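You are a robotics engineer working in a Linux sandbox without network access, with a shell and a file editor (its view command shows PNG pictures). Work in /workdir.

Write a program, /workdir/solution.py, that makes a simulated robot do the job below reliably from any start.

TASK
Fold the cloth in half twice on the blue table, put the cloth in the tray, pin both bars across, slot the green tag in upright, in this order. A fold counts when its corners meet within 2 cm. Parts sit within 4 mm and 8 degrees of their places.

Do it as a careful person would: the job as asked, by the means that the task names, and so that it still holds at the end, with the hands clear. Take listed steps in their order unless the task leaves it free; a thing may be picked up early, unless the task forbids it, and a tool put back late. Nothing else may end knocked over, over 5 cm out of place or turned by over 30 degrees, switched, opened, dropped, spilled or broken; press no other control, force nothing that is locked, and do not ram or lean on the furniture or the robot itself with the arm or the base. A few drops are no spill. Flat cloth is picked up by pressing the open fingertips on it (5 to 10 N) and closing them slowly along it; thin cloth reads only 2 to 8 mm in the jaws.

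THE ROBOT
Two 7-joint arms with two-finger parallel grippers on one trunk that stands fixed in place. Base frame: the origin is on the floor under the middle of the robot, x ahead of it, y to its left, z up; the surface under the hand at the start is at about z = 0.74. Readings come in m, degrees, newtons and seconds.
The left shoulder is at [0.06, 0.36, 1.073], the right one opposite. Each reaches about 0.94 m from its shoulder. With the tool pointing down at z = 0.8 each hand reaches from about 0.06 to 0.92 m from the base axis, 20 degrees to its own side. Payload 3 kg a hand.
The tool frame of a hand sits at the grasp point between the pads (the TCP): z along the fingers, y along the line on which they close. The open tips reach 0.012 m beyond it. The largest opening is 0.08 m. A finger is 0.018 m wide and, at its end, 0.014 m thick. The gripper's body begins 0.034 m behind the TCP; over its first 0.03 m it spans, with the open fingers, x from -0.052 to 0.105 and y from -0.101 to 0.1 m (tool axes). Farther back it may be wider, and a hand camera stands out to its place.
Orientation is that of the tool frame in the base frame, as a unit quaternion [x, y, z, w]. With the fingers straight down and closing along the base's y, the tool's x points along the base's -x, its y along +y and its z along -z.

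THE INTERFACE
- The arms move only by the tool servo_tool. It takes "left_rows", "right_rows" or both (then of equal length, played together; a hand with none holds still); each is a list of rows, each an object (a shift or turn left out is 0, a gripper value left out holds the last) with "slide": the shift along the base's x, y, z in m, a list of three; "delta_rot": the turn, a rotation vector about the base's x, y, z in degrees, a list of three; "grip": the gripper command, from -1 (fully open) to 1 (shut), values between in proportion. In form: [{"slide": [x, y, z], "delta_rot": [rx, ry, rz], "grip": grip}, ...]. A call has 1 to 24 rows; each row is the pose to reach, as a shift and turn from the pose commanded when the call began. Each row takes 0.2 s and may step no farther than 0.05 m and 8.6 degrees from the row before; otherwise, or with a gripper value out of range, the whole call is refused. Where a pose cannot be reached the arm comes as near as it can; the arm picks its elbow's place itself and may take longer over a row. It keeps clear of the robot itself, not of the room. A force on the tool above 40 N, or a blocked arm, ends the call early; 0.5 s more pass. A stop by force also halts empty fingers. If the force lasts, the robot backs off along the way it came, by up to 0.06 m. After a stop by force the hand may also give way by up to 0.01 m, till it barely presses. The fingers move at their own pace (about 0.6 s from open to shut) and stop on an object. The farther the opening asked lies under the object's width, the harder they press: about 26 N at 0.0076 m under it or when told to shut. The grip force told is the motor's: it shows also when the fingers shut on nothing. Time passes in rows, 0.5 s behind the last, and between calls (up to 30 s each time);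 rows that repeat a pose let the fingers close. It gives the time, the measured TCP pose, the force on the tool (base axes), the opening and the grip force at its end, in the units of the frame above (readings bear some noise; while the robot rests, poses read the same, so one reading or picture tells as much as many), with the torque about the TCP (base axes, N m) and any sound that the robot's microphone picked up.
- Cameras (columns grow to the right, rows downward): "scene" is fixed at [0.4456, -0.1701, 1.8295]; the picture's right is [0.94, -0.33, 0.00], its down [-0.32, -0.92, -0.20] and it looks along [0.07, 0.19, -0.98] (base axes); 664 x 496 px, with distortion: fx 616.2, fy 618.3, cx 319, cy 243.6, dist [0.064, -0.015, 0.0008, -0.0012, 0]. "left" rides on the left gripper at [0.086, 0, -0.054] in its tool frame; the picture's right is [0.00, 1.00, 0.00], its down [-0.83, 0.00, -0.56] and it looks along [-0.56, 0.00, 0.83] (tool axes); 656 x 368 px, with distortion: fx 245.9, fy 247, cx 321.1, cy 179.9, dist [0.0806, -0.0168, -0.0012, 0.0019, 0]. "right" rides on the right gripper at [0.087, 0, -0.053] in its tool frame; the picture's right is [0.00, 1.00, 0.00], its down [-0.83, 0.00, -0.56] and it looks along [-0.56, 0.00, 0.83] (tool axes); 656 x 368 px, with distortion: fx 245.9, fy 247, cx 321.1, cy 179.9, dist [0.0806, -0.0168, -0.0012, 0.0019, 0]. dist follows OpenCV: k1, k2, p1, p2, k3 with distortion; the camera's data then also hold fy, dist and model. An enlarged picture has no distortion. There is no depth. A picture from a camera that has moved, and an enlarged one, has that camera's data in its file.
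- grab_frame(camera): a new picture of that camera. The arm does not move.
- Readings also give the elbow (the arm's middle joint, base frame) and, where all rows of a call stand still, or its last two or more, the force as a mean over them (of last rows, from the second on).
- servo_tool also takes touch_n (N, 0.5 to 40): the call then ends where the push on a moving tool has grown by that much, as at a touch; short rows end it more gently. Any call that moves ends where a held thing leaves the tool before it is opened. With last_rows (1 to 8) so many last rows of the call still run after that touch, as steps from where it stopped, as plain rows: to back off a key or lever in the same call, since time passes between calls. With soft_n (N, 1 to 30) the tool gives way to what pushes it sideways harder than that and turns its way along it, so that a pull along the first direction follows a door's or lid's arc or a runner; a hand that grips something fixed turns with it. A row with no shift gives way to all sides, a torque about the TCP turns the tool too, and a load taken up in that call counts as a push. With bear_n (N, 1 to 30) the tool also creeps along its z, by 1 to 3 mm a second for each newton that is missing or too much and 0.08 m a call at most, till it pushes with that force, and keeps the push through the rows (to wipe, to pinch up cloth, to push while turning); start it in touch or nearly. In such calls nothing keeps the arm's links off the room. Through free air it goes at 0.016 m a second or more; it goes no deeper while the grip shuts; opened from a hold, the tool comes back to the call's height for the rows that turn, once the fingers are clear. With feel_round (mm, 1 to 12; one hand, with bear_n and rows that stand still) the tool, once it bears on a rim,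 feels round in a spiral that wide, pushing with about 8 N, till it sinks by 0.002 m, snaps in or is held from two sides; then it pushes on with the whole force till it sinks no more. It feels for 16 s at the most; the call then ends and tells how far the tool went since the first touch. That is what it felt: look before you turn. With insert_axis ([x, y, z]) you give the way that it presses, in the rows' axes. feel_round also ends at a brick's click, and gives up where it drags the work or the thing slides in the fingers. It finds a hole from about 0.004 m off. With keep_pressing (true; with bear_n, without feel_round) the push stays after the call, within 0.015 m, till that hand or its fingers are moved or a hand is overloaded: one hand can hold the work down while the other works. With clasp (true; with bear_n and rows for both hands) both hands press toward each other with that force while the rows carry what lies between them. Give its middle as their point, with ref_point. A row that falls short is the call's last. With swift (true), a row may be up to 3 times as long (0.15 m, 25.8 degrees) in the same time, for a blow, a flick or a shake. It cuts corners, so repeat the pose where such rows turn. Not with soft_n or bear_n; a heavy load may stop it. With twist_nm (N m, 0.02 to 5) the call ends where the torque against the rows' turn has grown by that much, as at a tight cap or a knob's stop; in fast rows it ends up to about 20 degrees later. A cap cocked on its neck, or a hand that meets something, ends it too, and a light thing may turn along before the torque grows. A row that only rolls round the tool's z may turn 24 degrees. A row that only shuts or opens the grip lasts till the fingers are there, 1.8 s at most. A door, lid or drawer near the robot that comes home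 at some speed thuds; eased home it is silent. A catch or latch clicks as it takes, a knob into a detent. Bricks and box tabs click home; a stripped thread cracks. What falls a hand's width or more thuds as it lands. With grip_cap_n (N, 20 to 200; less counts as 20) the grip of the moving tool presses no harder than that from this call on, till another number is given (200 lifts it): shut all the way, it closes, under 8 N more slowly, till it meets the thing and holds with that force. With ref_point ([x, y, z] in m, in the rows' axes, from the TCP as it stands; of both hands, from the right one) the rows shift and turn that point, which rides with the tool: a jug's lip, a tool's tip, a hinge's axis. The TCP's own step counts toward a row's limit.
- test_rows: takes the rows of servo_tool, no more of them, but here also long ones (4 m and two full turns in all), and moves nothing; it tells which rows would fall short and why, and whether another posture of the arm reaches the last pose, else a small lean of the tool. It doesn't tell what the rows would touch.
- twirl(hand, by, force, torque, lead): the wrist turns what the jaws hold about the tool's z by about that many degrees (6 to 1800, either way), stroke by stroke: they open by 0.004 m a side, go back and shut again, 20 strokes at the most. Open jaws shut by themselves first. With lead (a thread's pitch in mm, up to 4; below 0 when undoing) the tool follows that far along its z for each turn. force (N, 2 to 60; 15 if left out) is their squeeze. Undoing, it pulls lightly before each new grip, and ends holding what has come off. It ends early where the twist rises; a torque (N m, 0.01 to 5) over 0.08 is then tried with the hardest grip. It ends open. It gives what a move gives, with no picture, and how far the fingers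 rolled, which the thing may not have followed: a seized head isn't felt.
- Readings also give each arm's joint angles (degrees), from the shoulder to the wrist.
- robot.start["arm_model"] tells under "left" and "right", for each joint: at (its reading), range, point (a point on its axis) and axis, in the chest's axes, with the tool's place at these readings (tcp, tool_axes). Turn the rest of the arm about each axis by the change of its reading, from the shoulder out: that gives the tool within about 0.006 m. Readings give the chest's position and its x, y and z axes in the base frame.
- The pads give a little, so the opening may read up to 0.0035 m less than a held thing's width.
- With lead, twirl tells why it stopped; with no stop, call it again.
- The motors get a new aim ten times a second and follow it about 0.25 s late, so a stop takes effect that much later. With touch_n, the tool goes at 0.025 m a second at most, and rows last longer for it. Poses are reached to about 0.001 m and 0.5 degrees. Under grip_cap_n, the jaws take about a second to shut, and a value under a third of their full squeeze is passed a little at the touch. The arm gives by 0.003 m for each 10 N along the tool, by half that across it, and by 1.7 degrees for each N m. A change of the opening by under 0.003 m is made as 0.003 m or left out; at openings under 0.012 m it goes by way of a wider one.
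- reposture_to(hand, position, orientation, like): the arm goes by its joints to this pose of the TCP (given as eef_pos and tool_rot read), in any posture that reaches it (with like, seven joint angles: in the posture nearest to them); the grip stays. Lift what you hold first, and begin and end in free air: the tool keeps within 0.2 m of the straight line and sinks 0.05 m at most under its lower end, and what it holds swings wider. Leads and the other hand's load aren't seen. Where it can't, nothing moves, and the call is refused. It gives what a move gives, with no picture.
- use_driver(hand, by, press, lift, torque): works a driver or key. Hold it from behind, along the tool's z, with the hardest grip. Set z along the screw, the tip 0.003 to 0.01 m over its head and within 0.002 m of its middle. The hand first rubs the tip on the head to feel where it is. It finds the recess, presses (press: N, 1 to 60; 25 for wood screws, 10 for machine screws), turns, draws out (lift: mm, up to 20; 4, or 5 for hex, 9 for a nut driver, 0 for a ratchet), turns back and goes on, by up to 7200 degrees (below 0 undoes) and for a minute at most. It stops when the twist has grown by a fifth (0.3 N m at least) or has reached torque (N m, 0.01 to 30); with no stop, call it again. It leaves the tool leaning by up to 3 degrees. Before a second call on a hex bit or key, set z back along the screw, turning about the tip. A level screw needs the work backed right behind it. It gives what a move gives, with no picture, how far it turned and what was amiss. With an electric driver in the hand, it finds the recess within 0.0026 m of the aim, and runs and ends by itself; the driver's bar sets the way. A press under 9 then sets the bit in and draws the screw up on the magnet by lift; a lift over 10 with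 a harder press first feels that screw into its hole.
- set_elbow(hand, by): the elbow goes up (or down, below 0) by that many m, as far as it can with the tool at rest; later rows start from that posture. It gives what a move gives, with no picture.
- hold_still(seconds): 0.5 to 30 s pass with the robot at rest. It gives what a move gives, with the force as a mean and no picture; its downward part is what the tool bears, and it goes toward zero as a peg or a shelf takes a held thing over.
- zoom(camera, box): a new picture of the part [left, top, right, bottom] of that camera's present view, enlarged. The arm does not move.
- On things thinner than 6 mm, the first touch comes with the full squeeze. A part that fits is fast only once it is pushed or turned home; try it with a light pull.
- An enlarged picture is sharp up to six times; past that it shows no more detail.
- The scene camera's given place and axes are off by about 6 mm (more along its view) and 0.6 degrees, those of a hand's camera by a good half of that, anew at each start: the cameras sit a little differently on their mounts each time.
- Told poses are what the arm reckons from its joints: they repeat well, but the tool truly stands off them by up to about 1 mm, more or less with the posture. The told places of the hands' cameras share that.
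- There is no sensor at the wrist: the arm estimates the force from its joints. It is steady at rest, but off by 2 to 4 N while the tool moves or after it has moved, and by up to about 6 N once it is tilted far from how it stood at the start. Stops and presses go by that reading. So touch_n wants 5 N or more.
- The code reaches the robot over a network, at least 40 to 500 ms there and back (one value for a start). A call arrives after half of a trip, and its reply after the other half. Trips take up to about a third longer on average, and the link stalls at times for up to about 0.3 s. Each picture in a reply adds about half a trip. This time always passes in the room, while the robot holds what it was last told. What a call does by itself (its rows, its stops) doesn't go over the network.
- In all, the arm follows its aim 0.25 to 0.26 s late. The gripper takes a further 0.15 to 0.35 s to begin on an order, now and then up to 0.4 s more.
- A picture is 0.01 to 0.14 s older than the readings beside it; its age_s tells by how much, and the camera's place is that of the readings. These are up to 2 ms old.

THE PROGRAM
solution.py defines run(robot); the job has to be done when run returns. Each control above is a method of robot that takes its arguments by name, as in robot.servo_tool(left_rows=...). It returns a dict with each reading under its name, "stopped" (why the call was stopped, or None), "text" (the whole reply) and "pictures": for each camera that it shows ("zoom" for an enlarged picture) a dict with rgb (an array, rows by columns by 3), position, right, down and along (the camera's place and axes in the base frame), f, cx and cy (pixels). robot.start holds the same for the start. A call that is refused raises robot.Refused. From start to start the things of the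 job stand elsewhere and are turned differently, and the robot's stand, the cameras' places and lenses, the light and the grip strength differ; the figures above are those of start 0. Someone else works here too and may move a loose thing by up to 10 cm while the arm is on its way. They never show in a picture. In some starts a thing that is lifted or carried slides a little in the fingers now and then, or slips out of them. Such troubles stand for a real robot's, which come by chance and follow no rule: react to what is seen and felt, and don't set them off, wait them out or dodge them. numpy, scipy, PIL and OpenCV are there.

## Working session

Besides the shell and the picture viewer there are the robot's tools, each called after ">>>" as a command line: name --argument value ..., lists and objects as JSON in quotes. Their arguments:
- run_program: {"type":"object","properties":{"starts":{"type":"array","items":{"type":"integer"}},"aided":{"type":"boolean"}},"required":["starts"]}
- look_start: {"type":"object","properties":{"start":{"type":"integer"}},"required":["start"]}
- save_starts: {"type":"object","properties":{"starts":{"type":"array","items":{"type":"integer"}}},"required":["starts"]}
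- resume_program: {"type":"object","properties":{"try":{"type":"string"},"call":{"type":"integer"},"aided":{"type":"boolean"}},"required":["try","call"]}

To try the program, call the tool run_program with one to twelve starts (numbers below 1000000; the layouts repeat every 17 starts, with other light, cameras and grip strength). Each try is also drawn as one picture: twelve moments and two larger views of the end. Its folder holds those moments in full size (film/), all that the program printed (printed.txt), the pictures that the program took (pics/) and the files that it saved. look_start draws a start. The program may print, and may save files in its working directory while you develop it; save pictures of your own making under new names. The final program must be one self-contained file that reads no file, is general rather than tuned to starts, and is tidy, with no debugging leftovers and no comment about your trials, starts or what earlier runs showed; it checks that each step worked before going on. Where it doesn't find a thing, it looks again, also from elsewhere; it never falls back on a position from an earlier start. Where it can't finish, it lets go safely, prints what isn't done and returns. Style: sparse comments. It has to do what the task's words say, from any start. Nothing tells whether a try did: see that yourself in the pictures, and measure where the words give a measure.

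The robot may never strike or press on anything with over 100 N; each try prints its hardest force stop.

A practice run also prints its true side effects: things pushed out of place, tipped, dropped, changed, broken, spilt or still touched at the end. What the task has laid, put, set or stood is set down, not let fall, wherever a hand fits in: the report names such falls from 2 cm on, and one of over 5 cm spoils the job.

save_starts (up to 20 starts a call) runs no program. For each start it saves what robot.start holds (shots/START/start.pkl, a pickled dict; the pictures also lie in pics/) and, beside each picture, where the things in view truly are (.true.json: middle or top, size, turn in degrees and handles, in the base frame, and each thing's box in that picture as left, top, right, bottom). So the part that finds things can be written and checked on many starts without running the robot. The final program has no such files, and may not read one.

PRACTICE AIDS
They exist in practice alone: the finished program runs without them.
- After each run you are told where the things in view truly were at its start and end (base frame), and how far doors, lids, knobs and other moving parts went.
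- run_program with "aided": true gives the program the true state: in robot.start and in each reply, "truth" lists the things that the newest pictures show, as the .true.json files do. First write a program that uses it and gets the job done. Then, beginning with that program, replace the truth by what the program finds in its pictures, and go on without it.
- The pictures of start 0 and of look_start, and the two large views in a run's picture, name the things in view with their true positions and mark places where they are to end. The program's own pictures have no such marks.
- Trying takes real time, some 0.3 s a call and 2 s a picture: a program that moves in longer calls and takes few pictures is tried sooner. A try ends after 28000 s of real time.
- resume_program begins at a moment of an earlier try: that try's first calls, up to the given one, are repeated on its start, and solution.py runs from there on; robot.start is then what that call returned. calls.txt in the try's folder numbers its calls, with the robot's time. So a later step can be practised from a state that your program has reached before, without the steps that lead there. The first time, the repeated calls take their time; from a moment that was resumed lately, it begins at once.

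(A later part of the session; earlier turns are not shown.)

```bash
cd /workdir && cat src/e_job.py | head -520
```

```text
class Job:
    def __init__(self, robot):
        self.arms = Arms(robot)
        self.corner = self.cloth = self.tray = self.tag = self.rod = self.legs = self.back_tip = None
        self.bars = []
        self.offset = ROD_GRIP
        self.to_do = ["fold the cloth twice", "put it in the tray", "pin both bars", "slot the green tag"]

    def spot(self, x, y, z):
        """A place measured from the table's near right corner."""
        return level(self.corner + vec(x, y, 0), z)

    def attempt(self, step, *hands, tries=4):
        """Repeats a step till it works; after a mishap the hands let go and draw back."""
        for _ in range(tries):
            try:
                return step()
            except Mishap as mishap:
                trouble = mishap
                note("MISHAP", step.__name__, mishap)  # dbg
                self.arms.let_go(*hands)
                for hand in hands:
                    self.arms.settle(hand)
        raise GiveUp(trouble)

    # Finding things

    def overviews(self, middle):
        """Wide views of the table: the scene camera's first, then the hands'."""
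        arms = self.arms
        arms.home(*HANDS)
        yield arms.view("scene")
        for hand, yaw, offset in (("right", 0, -0.1), ("left", 0, 0.15), ("right", 50, 0), ("left", -50, 0)):
            view = arms.look(hand, level(middle + offset * Y, TABLE), yaw, 10, 0.48)
            arms.home(hand)
            yield view

    def survey(self):
        middle = vec(0.6, 0, TABLE)
        for view in self.overviews(middle):
            self.corner = find_table(view) if self.corner is None else self.corner
            self.cloth = self.cloth or find_cloth(view, middle - 0.1 * Y, 0.25)
            self.tray = self.tray or find_tray(view, middle + 0.2 * Y, 0.25)
            check(self, "survey")  # dbg
            if self.corner is not None and self.cloth and self.tray:
                return
        raise GiveUp("the table, the cloth and the tray were not all found")

    def calibrate(self, hand):
        """Corrects the hand's camera by three views of the open cloth; gives the last, widest one."""
        arms, side = self.arms, SIDE[hand]
        for _ in range(3):
            middle = self.cloth[0]
            end = middle + side * 0.1 * Y
            views = [arms.look(hand, end, -160 * side, 0, 0.27), arms.look(hand, end, -90 * side, 10, 0.19),
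                     arms.look(hand, middle - 0.02 * X, 0, 8, 0.42)]
            self.cloth = find_cloth(views[-1], middle, 0.12) or self.cloth
            mount = find_mount(views, *self.cloth)
            note("mount", hand, mount is not None and (np.degrees(mount[:3]), mount[3:] * 1000))  # dbg
            if mount is not None:
                arms.mount[hand] = mount
                return views[-1]
        raise GiveUp(f"the {hand} camera could not be checked on the cloth")

    def prepare(self):
        self.survey()
        self.calibrate("left")
        self.arms.home("left")
        view = self.calibrate("right")
        corner = find_table(view)
        if corner is not None and np.linalg.norm(corner - self.corner) < 0.04:
            self.corner = corner
        self.bars = find_bars(view, self.spot(0.38, 0.2, TABLE), 0.2)
        green = find_green(view, self.spot(0.35, 0.35, TAG_TOP), 0.25)
        self.tag = (self.spot(0.3, 0.35, TAG_TOP) if green is None else green.mean(0)), 90
        check(self, "survey")  # dbg

    def locate_tray(self, hand):
        for yaw, distance in ((90, 0.33), (90, 0.42), (30, 0.45)):
            for _ in range(2):
                guess = self.tray[0]
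                found = find_tray(self.arms.look(hand, guess, -SIDE[hand] * yaw, 5, distance), guess, 0.13)
                if not found:
                    break
                self.tray = found
                check(self, "tray")  # dbg
                if np.linalg.norm(found[0] - guess) < 0.03:
                    return
        raise GiveUp("the tray is not to be seen")

    def locate_bar(self, guess, yaw=0):
        """The middle and heading of the loose bar nearest to the guess; any other one is noted."""
        views = [(guess, yaw, 0.28), (guess, yaw, 0.42), (guess, 60, 0.36),
                 (self.spot(0.25, 0.2, TABLE), 0, 0.45), (self.spot(0.25, 0.5, TABLE), 50, 0.45)]
        for target, yaw, distance in views:
            for _ in range(2):
                view = self.arms.look("right", target, yaw, 5, distance, width=0.08)
                loose = [bar for bar in find_bars(view, target, 0.2) if gap_to(bar[0], self.tray, TRAY) > 0]
                if not loose:
                    break
                nearest, *others = sorted(loose, key=lambda bar: np.linalg.norm(bar[0] - guess))
                self.bars = others or [bar for bar in self.bars if np.linalg.norm(bar[0] - nearest[0]) > 0.03]
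                bar = refine_bar(view, *nearest)
                if bar and np.linalg.norm(bar[0] - target) < 0.05 and distance < 0.3:
                    check(self, "bar", *bar)  # dbg
                    return bar
                target, distance = nearest[0], 0.28
        raise GiveUp("a bar is not to be seen")

    def locate_rod(self):
        """Finds the bar that lies under the cloth by its bare end."""
        middle, course = self.rod
        self.arms.home("left")
        for yaw, distance in ((course, 0.28), (course, 0.36), (course + 40, 0.3)):
            found = find_rod(self.arms.look("right", middle, yaw, 5, distance, width=0.08), middle, course)
            if found:
                self.rod = found
                check(self, "bar", *found)  # dbg
                return
        raise GiveUp("the bar under the cloth is not to be seen")

    def locate_tag(self, hand, guess):
        """The green tag's place and heading, and whether it stands upright."""
        wide = [(self.spot(0.25, y, TAG_TOP), 0.4) for y in (0.3, 0.5)]
        for target, distance in [(guess, 0.2), (guess, 0.32), *wide]:
            for _ in range(3):
                view = self.arms.look(hand, level(target, TAG_TOP), 0, -5, distance, width=0.08)
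                green = find_green(view, level(target, TAG_TOP), 0.25)
                if green is None:
                    break
                place = green.mean(0)
                if distance < 0.3 and np.linalg.norm((place - target)[:2]) < 0.03:
                    fallen = find_fallen_tag(view, place)
                    if fallen:
                        # Only a tag that lies flat keeps its outline when seen from elsewhere.
                        fallen = find_fallen_tag(self.arms.look(hand, fallen[0], 0, 22, 0.24), place)
                    found = fallen or find_tag(view, place)
                    note("REL tag", found, bool(fallen), [(t["centre"], t["yaw"], t["tilt"]) for t in truths("green tag")])  # dbg
                    if found:
                        return *found, not fallen
                target, distance = place, 0.2
        raise GiveUp("the green tag is not to be seen")

    def cloth_ends(self, width):
        """Brings each hand over its end of the flat cloth; gives the middles of those ends."""
        arms = self.arms
        for _ in range(4):
            middle, yaw = self.cloth
            along = heading(yaw + 90)
            for hand in HANDS:
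                arms.rise(hand, 0.85)
            arms.move({hand: (level(middle + SIDE[hand] * 0.15 * along, 0.86), opposed(hand, yaw + 90, 5))
                       for hand in HANDS}, width=0.08, rest=1)
            views = {hand: arms.view(hand) for hand in HANDS}
            ends = {hand: find_cloth_end(views[hand], middle + SIDE[hand] * CLOTH[1] / 2 * along,
                                         SIDE[hand] * along, width) for hand in HANDS}
            check(self, "ends", ends)  # dbg
            if all(end is not None for end in ends.values()):
                self.cloth = (ends["left"] + ends["right"]) / 2, bearing(ends["left"] - ends["right"]) - 90
                return ends
            arms.home("left")
            self.cloth = find_cloth(arms.look("right", middle, 0, 8, 0.42), middle, 0.15, width) or self.cloth
        raise GiveUp("the cloth does not lie as it should")

    # Handling the bars

    def choose_grip(self, middle, course):
        """How far short of a bar's middle the fingers have room, and the hand's turn there."""
        along, upright, options = heading(course), facing(course, BAR_PITCH), []
        for offset in (ROD_GRIP, 0.1, 0.06, 0.03, 0, -0.03, -0.06, -0.09):
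            point = level(middle - offset * along, BAR_GRIP)
            tips = [point + side * 0.023 * heading(course + 90) for side in (-1, 1)]
            room = min([0.009, gap_to(self.tag[0], (point, course), (0.19, 0.24))]
                       + [gap_to(tip, bar, BAR) for tip in tips for bar in self.bars])
            turn = leaning("right", point, upright, point, along, 25)[1]
            options.append((-room, round((turn * upright.inv()).magnitude(), 2), offset, turn))
        return min(options, key=lambda option: option[:2])[1:]

    def close_on_bar(self, point, turn, width):
        arms = self.arms
        arms.rise("right", point[2] + 0.07)
        arms.go("right", point + 0.07 * Z, turn, width=width)
        arms.go("right", point + 0.025 * Z, step=0.015)
        if arms.go("right", point, step=0.005, touch_n=9) and arms.aim["right"][0][2] > point[2] + 0.004:
            raise Mishap("the fingers met something above the bar")
        arms.grip(["right"], [0], grip_cap_n=200)
        if abs(arms.width("right") - BAR[1]) > 0.004:
            raise Mishap("the bar was missed")

    def bar_slide(self):
        """How far the held bar lies ahead of its place in the right hand, judged by its near hole."""
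        position, turn = self.arms.pose("right")
        frame = turn * facing(0, BAR_PITCH).inv()
        expected = position + frame.apply(vec(self.offset - HOLE, 0, TABLE + BAR_HEIGHT - BAR_GRIP))
        hole = find_hole(self.arms.view("right", fingers=False), expected, frame.apply(X), frame.apply(Y))
        note("in hand", None if hole is None else frame.inv().apply(hole - expected) * 1000)  # dbg
        check(self, "held", "right")  # dbg
        return np.inf if hole is None else (hole - expected) @ frame.apply(X)

    def set_bar_down(self, middle, course):
        """Carries the held bar low over the table, and lays it with its middle at the given place."""
        arms = self.arms
        position, turn = arms.aim["right"]
        point = level(middle - self.offset * heading(course), BAR_GRIP)
        self.bars.insert(0, (level(middle, TABLE + BAR_HEIGHT), course))
        turn = spin(Z, course - yaw_of(turn)) * turn
        arms.go("right", self.spot(0.16, 0.2, max(position[2], 0.86)), turn, step=0.03)
        arms.settle("right", 12)
        arms.go("right", level(point, position[2]), step=0.03)
        arms.go("right", point + 0.03 * Z, step=0.02)
        arms.go("right", point, step=0.005, touch_n=9)
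        arms.grip(["right"], [0.04])
        arms.rise("right", 0.86)

    def take_bar(self):
        """Lifts a loose bar squarely by its right end; one that lies awkwardly is first moved into the open."""
        arms, clearing = self.arms, self.spot(0.1, 0.21, TABLE)
        for _ in range(3):
            guess = min((bar[0] for bar in self.bars), key=lambda middle: middle[0], default=self.spot(0.38, 0.2, TABLE))
            middle, course = self.locate_bar(guess)
            course = 70 + wrap(course - 70, 180)
            lean, self.offset, turn = self.choose_grip(middle, course)
            note("grip", lean, self.offset)  # dbg
            square = lean == 0 and self.offset >= ROD_GRIP
            try:
                self.close_on_bar(level(middle - self.offset * heading(course), BAR_GRIP + 0.02 * lean), turn, 0.033)
                if square:
                    slide = self.bar_slide()
                    if abs(slide) > 0.008:
                        raise Mishap("the bar was moved")
                    self.offset += slide
                arms.shift(["right"], 0.04 * Z, step=0.01)
            except Mishap:
                self.bars.insert(0, (middle, course))
                raise
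            if square:
                return
            self.set_bar_down(clearing, 90)
        raise Mishap("the bar cannot be gripped squarely")

    # The first fold

    def check_cloth_held(self):
        if not all(0.001 < self.arms.width(hand) < 0.012 for hand in HANDS):
            raise Mishap("the cloth is not in both hands")

    def pinch_midline(self):
        arms = self.arms
        ends, course = self.cloth_ends(CLOTH[0]), self.cloth[1] + 90
        inward = {"left": vec(-0.03, 0, 0), "right": vec(0.03, 0.002, 0)}
        arms.move({hand: (level(ends[hand] + spin(Z, course).apply(inward[hand]), TABLE + 0.022),
                          opposed(hand, course, 5)) for hand in HANDS}, step=0.025, width=0.04)
        for hand in HANDS:
            arms.shift([hand], -0.014 * Z, step=0.002, touch_n=5)
        arms.grip(HANDS, [0.04, 0.04, *np.linspace(0.04, 0, 9), 0, 0], bear_n=5, grip_cap_n=40)
        self.check_cloth_held()
        arms.shift(HANDS, 0.13 * Z, step=0.012)
        self.check_cloth_held()

    def pinch_fold(self, ends):
        """Takes the folded strip up again by its fold, sliding the fingers up to it from outside."""
        arms, yaw = self.arms, self.cloth[1]
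        across, along = heading(yaw), heading(yaw + 90)
        arms.move({hand: (level(ends[hand] - 0.056 * across - SIDE[hand] * 0.033 * along, TABLE + 0.068),
                          opposed(hand, yaw + 90, 5)) for hand in HANDS}, width=0.04)
        arms.trace(HANDS, [-0.05 * Z, 0.01 * across - 0.05 * Z], 0.01)
        arms.grip(HANDS, [0.03, 0.02, 0.01, 0], grip_cap_n=40)
        self.check_cloth_held()
        arms.trace(HANDS, [0.1 * t * across + 0.123 * (1 - (1 - t) ** 1.3) * Z for t in np.linspace(0.1, 1, 10)], 0.013)
        self.check_cloth_held()
        way = arms.aim["left"][0] - arms.aim["right"][0]
        slack = (CLOTH[1] - 0.066) * unit(way) - way
        if slack @ way > 0.002:
            arms.move({hand: (position + SIDE[hand] * 0.45 * slack, turn)
                       for hand, (position, turn) in arms.aim.items()}, step=0.01)

    def drape(self, middle, yaw):
        """Lays the cloth that hangs by its fold down as a strip, trailing the hems so that none curls."""
        arms, paths = self.arms, {}
        start = level(middle + 0.1 * heading(yaw), TABLE + 0.14)
        arms.swing(HANDS, arms.between(), start, yaw + 90 - bearing(arms.aim["left"][0] - arms.between()), pace=3)
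        chain = spin(Z, yaw).apply([(0, 0, -0.012), (-0.045, 0, -0.026), (-0.08, 0, -0.037), (-0.15, 0, -0.119)])
        for hand, (position, _) in arms.aim.items():
            paths[hand] = [(*leaning(hand, point, opposed(hand, yaw + 90, 5), point), None)
                           for point in position + walk(chain, 0.01)]
        self.cloth = middle, yaw
        arms.play(paths)
        arms.grip(HANDS, [0.04, 0.04])
        arms.shift(HANDS, 0.1 * Z, step=0.025)
        strip(self, "draped")  # dbg

    def fold_lengthwise(self):
        self.pinch_midline()
        self.drape(self.spot(0.23, 0.22, TABLE), 0)

    # The second fold

    def lay_out_rod(self):
        """Lays a bar across the table's near edge, to fold the strip over."""
        self.arms.home("left")
        self.take_bar()
        place = self.spot(0.045, 0.22, TABLE + BAR_HEIGHT)
        self.set_bar_down(place, 0)
        self.arms.settle("right")
        middle, course = self.locate_bar(place)
        self.rod = middle, wrap(course, 180)
        if np.linalg.norm(middle - place) > 0.015 or abs(self.rod[1]) > 3:
            self.bars.insert(0, self.rod)
            raise Mishap("the bar does not lie where it was put")

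    def drape_over_rod(self):
        """Lays the strip across the rod, a little off its middle, till it lies so."""
        aim, bias = vec(EDGE - ROD_GRIP - CLOTH[0] / 4, -ROD_LEAD, 0), vec(0.005, 0, 0)
        for again in range(5):
            ends = self.cloth_ends(CLOTH[0] / 2)
            middle, course = self.rod
            miss = spin(Z, -course).apply(self.cloth[0] - middle) - aim
            note("REL strip miss", np.round(miss[:2] * 1000, 1), "yaw", round(self.cloth[1] - course, 1))  # dbg
            if abs(miss[0]) < 0.012 and abs(miss[1]) < 0.004 and abs(self.cloth[1] - course) < 4:
                return
            bias -= 0.5 * np.clip(miss, -0.01, 0.01) * (again > 0)
            self.pinch_fold(ends)
            self.drape(middle + spin(Z, course).apply(aim + bias), course)
            self.locate_rod()
        raise GiveUp("the strip does not come to lie right over the bar")

    def rod_axes(self):
        """The way the held rod points, and the way that the cloth is laid down across it."""
        course = yaw_of(self.arms.aim["right"][1])
        return heading(course), heading(course - 90)

    def leg_tips(self, view, lengths):
        """Where the corners of the back and the front leg appear, if they hang that far down."""
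        position, (along, ahead) = self.arms.aim["right"][0], self.rod_axes()
        return [find_leg_tip(view, position + EDGE * along + side * ahead - length * Z, along)
                for side, length in zip((-0.025, 0.019), lengths)]

    def level_rod(self):
        """Tilts the right hand till the rod, which may have sagged in the fingers, is level."""
        arms, length = self.arms, self.offset + BAR[0] / 2
        position, (along, ahead) = arms.aim["right"][0], self.rod_axes()
        tip = position + length * along + (TABLE - BAR_GRIP) * Z
        for _ in range(4):
            sag = find_sag(arms.look("left", tip - 0.09 * Z, bearing(-along), -30, 0.24), tip, ahead)
            note("REL sag", round(sag * 1000, 1))  # dbg
            check(self, "held", "right")  # dbg
            if abs(sag) < 0.004:
                return
            arms.go("right", position, spin(ahead, np.clip(np.degrees(sag / length), -2, 8)) * arms.aim["right"][1])
        raise Mishap("the rod does not come level")

    def measure_legs(self):
        """How far the back and the front leg hang below the hand, by a low view and one from above."""
        arms, usual = self.arms, LEGS / 2 + vec(-0.015, 0.015)
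        position, (along, _) = arms.aim["right"][0], self.rod_axes()
        low = arms.look("left", position + EDGE * along - LEGS / 2 * Z, bearing(-along), -30, 0.24, True)
        say(self, "A")  # dbg
        arms.go("left", position + (SPAN + 0.11) * along + 0.03 * Z, facing(bearing(-along), BAR_PITCH))
        arms.go("left", position + SPAN * along + 0.03 * Z, rest=2)
        high = arms.zoom("left", 70)
        say(self, "B")  # dbg
        lengths = []
        for first, second in zip(self.leg_tips(low, usual), self.leg_tips(high, usual)):
            slopes = [(tip - view.eye) @ along / (view.eye - tip)[2] for tip, view in ((first, low), (second, high))]
            lengths.append(position[2] - first[2] + (second - first) @ along / (slopes[0] - slopes[1]))
        note("REL legs", np.round(np.array(lengths) * 1000, 1))  # dbg
        if abs(sum(lengths) - LEGS) > 0.03:
            raise Mishap("the cloth does not hang as it should")
        # The back leg's outermost corner may be that of its shorter layer.
        return max(lengths[0], LEGS - 0.002 - lengths[1]), lengths[1]

    def clamp(self):
        """Levels the rod and measures the cloth on it; then the left hand grips the rod through the cloth."""
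        arms = self.arms
        along, ahead = self.rod_axes()
        arms.grip(["left"], [0.06, 0.06])
        arms.rise("left", arms.aim["right"][0][2] + 0.03)
        arms.go("left", arms.aim["right"][0] + (SPAN + 0.17) * along + 0.03 * Z, facing(bearing(-along), BAR_PITCH))
        self.level_rod()
        self.legs = self.measure_legs()
        arms.shift(["left"], -0.026 * Z, step=0.013)
        arms.grip(["left"], [*np.repeat([0.048, 0.04, 0.035, 0.031, 0.028], 2), 0], grip_cap_n=40)
        if abs(arms.width("left") - BAR[1] - 0.003) > 0.005:
            raise Mishap("the left hand missed the rod")
        tip = self.leg_tips(arms.zoom("left", 70), self.legs)[0] - arms.aim["right"][0]
        self.back_tip = vec(tip @ along, tip @ ahead)
        say(self, "C")  # dbg
        note("REL back", np.round(self.back_tip * 1000, 1))  # dbg

    def unclamp(self):
        self.arms.grip(["left"], [0.044])
        self.arms.rise("left", 0.87)

    def grip_rod(self):
        arms = self.arms
        middle, course = self.rod
        self.offset = ROD_GRIP
        point, turn = level(middle - ROD_GRIP * heading(course), BAR_GRIP + 0.001), facing(course, BAR_PITCH)
        arms.home("left")
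        arms.go("right", level(middle + 0.07 * heading(course), 0.92), turn, width=0.04)
        arms.settle("right")
        self.close_on_bar(point, turn, 0.04)
        if abs(self.bar_slide()) > 0.008:
            raise Mishap("the rod was moved")

    def lift_strip(self):
        """Lifts the rod with the strip hanging over it."""
        arms = self.arms
        self.drape_over_rod()
        try:
            self.grip_rod()
            arms.go("right", level(arms.aim["right"][0], HANG), step=0.012)
        except Mishap:
            arms.let_go("right")
            self.locate_rod()
            raise

    def present_rod(self):
        """Brings the cloth on the rod over the bare table, where the left hand takes the rod's tip."""
        position, turn = self.arms.aim["right"]
        self.arms.swing(["right"], position, self.spot(0.09, 0.13, position[2]), 90 - yaw_of(turn), pace=5)
        say(self, "turned")  # dbg
        self.attempt(self.clamp)

    def hang_on_rod(self):
        self.attempt(self.lay_out_rod, "right")
        self.attempt(self.lift_strip, *HANDS)
        self.arms.swing(["right"], np.zeros(3), 0.12 * X, 0)
        self.arms.settle("right", 12)

    def trail_front_leg(self, floor):
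        """Drags the longer leg till its hem lies flat and abreast of the other's; gives its two corners."""
        arms = self.arms
        along, ahead = self.rod_axes()
        touch = (floor + self.legs[1] - arms.aim["right"][0][2]) * Z
        arms.trace(HANDS, [touch + 0.009 * Z, touch + 0.04 * ahead - 0.011 * Z, touch + 0.07 * ahead - 0.019 * Z])
        say(self, "drag")  # dbg
        strayed, chain = 0, [0.012 * ahead, -0.018 * ahead]
        for _ in range(3):
            arms.trace(HANDS, chain, 0.01)
            near = level(arms.aim["right"][0] + EDGE * along + 0.005 * ahead, floor + 0.001)
            hem = find_hem(arms.zoom("left", 70), near, along)
            if hem is None:
                chain = [0.03 * ahead, 0.012 * ahead]
                continue
            miss = (hem.mean(0) - arms.aim["right"][0]) @ along - self.back_tip[0]
            say(self, "hover")  # dbg
            note("REL miss", np.round(((hem.mean(0) - arms.aim["right"][0]) @ ahead - self.back_tip[1]) * 1000, 1), np.round(miss * 1000, 1), ((hem[0] - hem[1]) * 1000).round())  # dbg
            side = np.clip(strayed + 1.6 * miss, -0.03, 0.03) - strayed
            if abs(side) < 0.01:
                break
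            strayed += side
            chain = [0.02 * ahead, side * along + 0.03 * ahead, side * along]
        if hem is None:
            raise GiveUp("the hem is not seen where it was laid")
        return hem

    def lay(self, floor):
        """Lays the hanging cloth down, the shorter leg's corners on those of the longer one; gives their place."""
        arms, ahead = self.arms, self.rod_axes()[1]
        hem = self.trail_front_leg(floor)
        over = ((hem.mean(0) - arms.aim["right"][0]) @ ahead - self.back_tip[1] - 0.009) * ahead
        height = arms.aim["right"][0][2]
        land = over + (floor + self.legs[0] - height) * Z
        end = level(land + (self.legs[0] - 0.085) * ahead, TABLE + 0.072 - height)
        arms.trace(HANDS, [over, land, land + 0.015 * (ahead - Z), end])
        say(self, "laid")  # dbg
        return hem

    def check_corners(self, hem):
        """The left hand looks down on the corners; gives how far apart they lie."""
        arms = self.arms
        along, ahead = self.rod_axes()
        view = arms.look("left", hem[0] + 0.015 * ahead, bearing(-along), 0, 0.2, True)
        note("HEM", hem.tolist())  # dbg
        say(self, "free")  # dbg
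        note("REL estimate", round(corner_gap(view, hem, along) * 1000, 1))  # dbg
        return corner_gap(view, hem, along)

    def fold_crosswise(self):
        """Lays the cloth down from the rod, again if its corners do not meet."""
        arms = self.arms
        for slack in SLACKS:
            self.present_rod()
            arms.swing(HANDS, np.zeros(3), -0.06 * X, 0)
            hem = self.lay(TABLE)
            self.unclamp()
            arms.trace(["right"], [vec(0.008, 0, -0.03), vec(0.01, 0, -0.049)])
            if self.check_corners(hem) < MEET + slack:
                return
            self.attempt(self.take_up_again, "right")
        raise GiveUp("the cloth's corners do not meet")

    def take_up_again(self):
        """Draws the rod into the end of the fold and lifts the cloth; the rod's roll lets one leg hang longer."""
        arms = self.arms
        if not arms.holds("right"):
            self.locate_rod()
            self.grip_rod()
        arms.home("left")
        position, turn = arms.aim["right"]
        along, ahead = self.rod_axes()
        self.rod = level(position + self.offset * along + 0.04 * ahead, TABLE + BAR_HEIGHT), bearing(along)
        arms.go("right", level(position + 0.056 * ahead, TABLE + 0.025), spin(along, 27) * turn, step=0.006)
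        say(self, "pushed")  # dbg
        arms.trace(["right"], [x * ahead + z * Z for x, z in ((0.01, 0.025), (-0.03, 0.085), (-0.09, 0.155), (-0.13, 0.195))])
        arms.go("right", level(arms.aim["right"][0] - 0.02 * ahead, HANG), turn, step=0.015)

    def lay_in_tray(self):
        arms = self.arms
        for _ in range(3):
            middle, yaw = self.tray
            goal = level(middle + spin(Z, yaw).apply(vec(-0.12, 0.065 - EDGE, 0)), HANG + 0.02)
            arms.swing(HANDS, arms.aim["right"][0], goal, yaw + 90 - yaw_of(arms.aim["right"][1]))
            seen = find_tray(arms.view("left"), middle, 0.13)
            note("REL tray now", seen and (seen[0] - middle) * 1000)  # dbg
            if not seen or np.linalg.norm(seen[0] - middle) < 0.01:
                break
```

```bash
cd /workdir && sed -n 520,700p src/e_job.py; cat src/f_run.py; cat dev/r3.py; cat mk.sh; cat lg.sh
```

```text
                break
            self.tray = seen
        hem = self.lay(TABLE + 0.004)
        # Far enough on for the fold to fall flat, but short of the pin.
        position, ahead = arms.aim["right"][0], self.rod_axes()[1]
        onward = min((hem[0] - position) @ ahead + 0.098, (middle - position) @ ahead + PINS[1] - 0.02)
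        note("REL rod in tray", np.round((position - middle) * 1000), round(onward * 1000))  # dbg
        arms.shift(HANDS, max(onward, 0) * ahead - 0.018 * Z, step=0.005, touch_n=8)
        self.unclamp()
        return hem

    def lift_from_tray(self):
        arms, ahead = self.arms, self.rod_axes()[1]
        arms.home("left")
        rise = (HANG + 0.02 - arms.aim["right"][0][2]) * Z
        arms.trace(["right"], [0.4 * rise - 0.02 * ahead, 0.75 * rise - 0.07 * ahead, rise - 0.09 * ahead])

    def stow(self):
        """Moves the folded cloth into the tray, again if the corners do not meet there, and draws the rod out."""
        self.attempt(self.take_up_again, "right")
        self.locate_tray("left")
        for slack in SLACKS:
            self.present_rod()
            hem = self.lay_in_tray()
            if self.check_corners(hem) < MEET + slack - 0.0015:
                break
            self.lift_from_tray()
        else:
            raise GiveUp("the cloth's corners do not meet in the tray")
        self.arms.shift(["right"], -0.19 * self.rod_axes()[0], step=0.012)
        if self.check_corners(hem) > MEET + 0.006:
            raise GiveUp("the fold came apart as the bar was drawn out")
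        self.arms.home("left")

    # Pinning and tagging

    def push_home(self, hand, seat, turn):
        """Lowers the held part into its seat, feeling round for it if it lands on a rim."""
        arms = self.arms
        for _ in range(2):
            position = arms.aim[hand][0]
            arms.go(hand, level(position, seat[2] - 0.004), turn, step=0.003, touch_n=7)
            note("seat", (arms.aim[hand][0] - seat) * 1000)  # dbg
            if arms.aim[hand][0][2] < seat[2] + 0.004:
                return True
            with suppress(Mishap):
                arms.grip([hand], [None, None], bear_n=8, feel_round=6, insert_axis=[0, 0, -1])
        return False

    def pin_bar(self, pins):
        """Sets a loose bar on the pair of pins that stands this far from the tray's middle."""
        arms = self.arms
        self.take_bar()
        self.locate_tray("left")
        arms.home("left")
        middle, course = self.tray[0] + pins * heading(self.tray[1]), self.tray[1] + 90
        above, turn = BAR_GRIP + RIM - TABLE + 0.045, facing(course, BAR_PITCH)
        arms.rise("right", above)
        arms.go("right", level(middle - self.offset * heading(course), above), turn, rest=1)
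        slide = self.bar_slide()
        if abs(slide) < 0.008:
            seat = level(middle - (self.offset + slide) * heading(course), above - 0.045)
            arms.go("right", seat + 0.03 * Z, step=0.01)
            if self.push_home("right", seat, turn):
                arms.grip(["right"], [0.034, 0.034])
                if is_pinned(arms.look("right", level(middle, RIM), course - 90, -10, 0.27, width=0.08), middle, course):
                    return
                self.close_on_bar(seat, turn, 0.04)
            arms.rise("right", above)
        self.set_bar_down(self.spot(0.1, 0.21, TABLE), 90)
        raise Mishap("the bar did not go onto its pins")

    def pin_bars(self):
        with suppress(Mishap):
            self.set_bar_down(self.spot(0.1, 0.21, TABLE), 90)
        for pins in PINS:
            self.attempt(lambda: self.pin_bar(pins), "right", tries=5)

    def take_standing_tag(self, hand, top, course):
        """Lifts the tag by its faces; gives the hand's shift and turn over a pocket that faces the robot."""
        arms, yaw = self.arms, -90 * SIDE[hand]
        arms.go(hand, top + 0.05 * Z, facing(yaw + wrap(course - 90, 180)), width=0.03)
        arms.go(hand, level(top, TAG_GRIP), step=0.005, touch_n=8)
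        arms.grip([hand], [0.012, 0])
        if not 0.001 < arms.width(hand) < 2 * TAG_THICKNESS:
            raise Mishap("the tag was missed")
        arms.shift([hand], 0.06 * Z, step=0.008)
        return np.zeros(3), facing(yaw)

    def take_fallen_tag(self, middle, course):
        """Slides the tag into the open, and there takes it by its edges with the hand leaning forward."""
        arms, clearing = self.arms, self.spot(0.15, 0.2, TABLE)
        for _ in range(4):
            if np.linalg.norm(middle - clearing) < 0.05 and abs(course) < 30:
                break
            arms.go("right", middle + 0.1 * Z, facing(90), width=0)
            arms.go("right", middle + 0.03 * Z, step=0.02)
            arms.go("right", middle + 0.005 * Z, step=0.003, touch_n=5)
            arms.go("right", level(clearing, arms.aim["right"][0][2]), step=0.012, bear_n=6)
            arms.go("right", arms.aim["right"][0], facing(90 - np.clip(course, -90, 150)), bear_n=6)
            middle, course, _ = self.locate_tag("right", clearing)
        point = middle + 0.023 * heading(course)
        arms.go("right", point + 0.08 * Z, facing(course, 40), width=0.064)
        arms.go("right", point + 0.025 * Z, step=0.02)
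        arms.go("right", point + 0.005 * Z, step=0.002, touch_n=5)
        arms.shift(["right"], 0.0015 * Z)
        arms.grip(["right"], [0.056, 0])
        if abs(arms.width("right") - TAG[0]) > 0.005:
            raise Mishap("the tag was missed")
        height = arms.pose("right")[0][2] - TABLE - TAG_THICKNESS / 2
        arms.go("right", level(point, TAG_GRIP + 0.06), step=0.01)
        return -height * X, facing(0, -50)

    def slot_tag(self):
        arms, stand = self.arms, self.tag[0]
        pocket = self.tray[0] + POCKET * heading(self.tray[1])
        hand = min(HANDS, key=lambda h: max(stretch(h, level(p, TAG_GRIP), facing(0)) for p in (stand, pocket)))
        arms.home(*HANDS)
        self.locate_tray(hand)
        square = spin(Z, self.tray[1])
        pocket = level(self.tray[0] + square.apply(POCKET * X), TAG_GRIP - 0.001)
        place, course, upright = self.locate_tag(hand, stand)
        self.tag = place, course
        if upright:
            shift, turn = self.take_standing_tag(hand, place, course)
        else:
            arms.home(hand)
            hand = "right"
            shift, turn = self.take_fallen_tag(place, course)
        seat, turn, position = pocket + square.apply(shift), square * turn, arms.aim[hand][0]
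        arms.go(hand, vec(seat[0] + 0.02, min(position[1], seat[1]), position[2]), turn, step=0.03)
        arms.go(hand, level(seat, position[2]), step=0.03)
        arms.go(hand, seat + 0.04 * Z, step=0.01, rest=2)
        check(self, "held", hand)  # dbg
        if not self.push_home(hand, seat, turn):
            arms.rise(hand, position[2])
            arms.go(hand, self.spot(0.15, 0.25, position[2]))
            raise Mishap("the tag did not go into its pocket")
        arms.grip([hand], [arms.width(hand) + 0.018] * 2)
        place, course, upright = self.locate_tag(hand, pocket)
        self.tag = place, course
        if not upright or np.linalg.norm((place - pocket)[:2]) > 0.007:
            raise Mishap("the tag does not stand in its pocket")

    def work(self):
        self.prepare()
        self.attempt(self.fold_lengthwise, *HANDS)
        self.hang_on_rod()
        self.fold_crosswise()
        self.to_do.pop(0)
        self.stow()
        self.to_do.pop(0)
        self.pin_bars()
        self.to_do.pop(0)
        self.attempt(self.slot_tag, *HANDS)
        self.to_do.pop(0)


def run(robot):
    job = Job(robot)
    try:
        job.work()
    except (GiveUp, Mishap, robot.Refused) as trouble:
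        print(f"Not done: {', '.join(job.to_do)} ({trouble}).")
        with suppress(robot.Refused):
            job.arms.let_go(*HANDS)
    else:
        print("Done.")
    with suppress(Mishap, robot.Refused):
        job.arms.home(*HANDS)


def run(robot):
    robot = Counted(robot); job = Job(robot); arms = job.arms
    A = lambda n, *h: (n, lambda: job.attempt(getattr(job, n), *h))
    P = lambda n: (n, getattr(job, n))
    try:
        steps(robot, job, [P("prepare"), A("fold_lengthwise", *HANDS), P("hang_on_rod"), P("fold_crosswise"), P("stow"), P("pin_bars"), A("slot_tag", *HANDS)])
        arms.home(*HANDS); say(job, "END")
    except Exception:
        import traceback; note("CRASH", traceback.format_exc()[-500:].replace("\n", " | "))
#!/bin/bash
# dev build: mk.sh extra files
cd /workdir; cat src/a_base.py src/dbg.py src/b_see.py src/c_find.py src/d_arms.py src/e_job.py "$@" > solution.py; python -m py_compile solution.py
#!/bin/bash
# lg.sh runprefix [regex]
for d in /workdir/runs/$1*; do echo "== $(basename $d)"; grep -E "${2:-REL|STEP|MISHAP|CRASH|Mishap|GiveUp|Error|STOP [^s]|limit|left the}" $d/log.txt | sed 's/np.float64//g;s/array//g;s/  */ /g' | cut -c1-${W:-170}; done
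```

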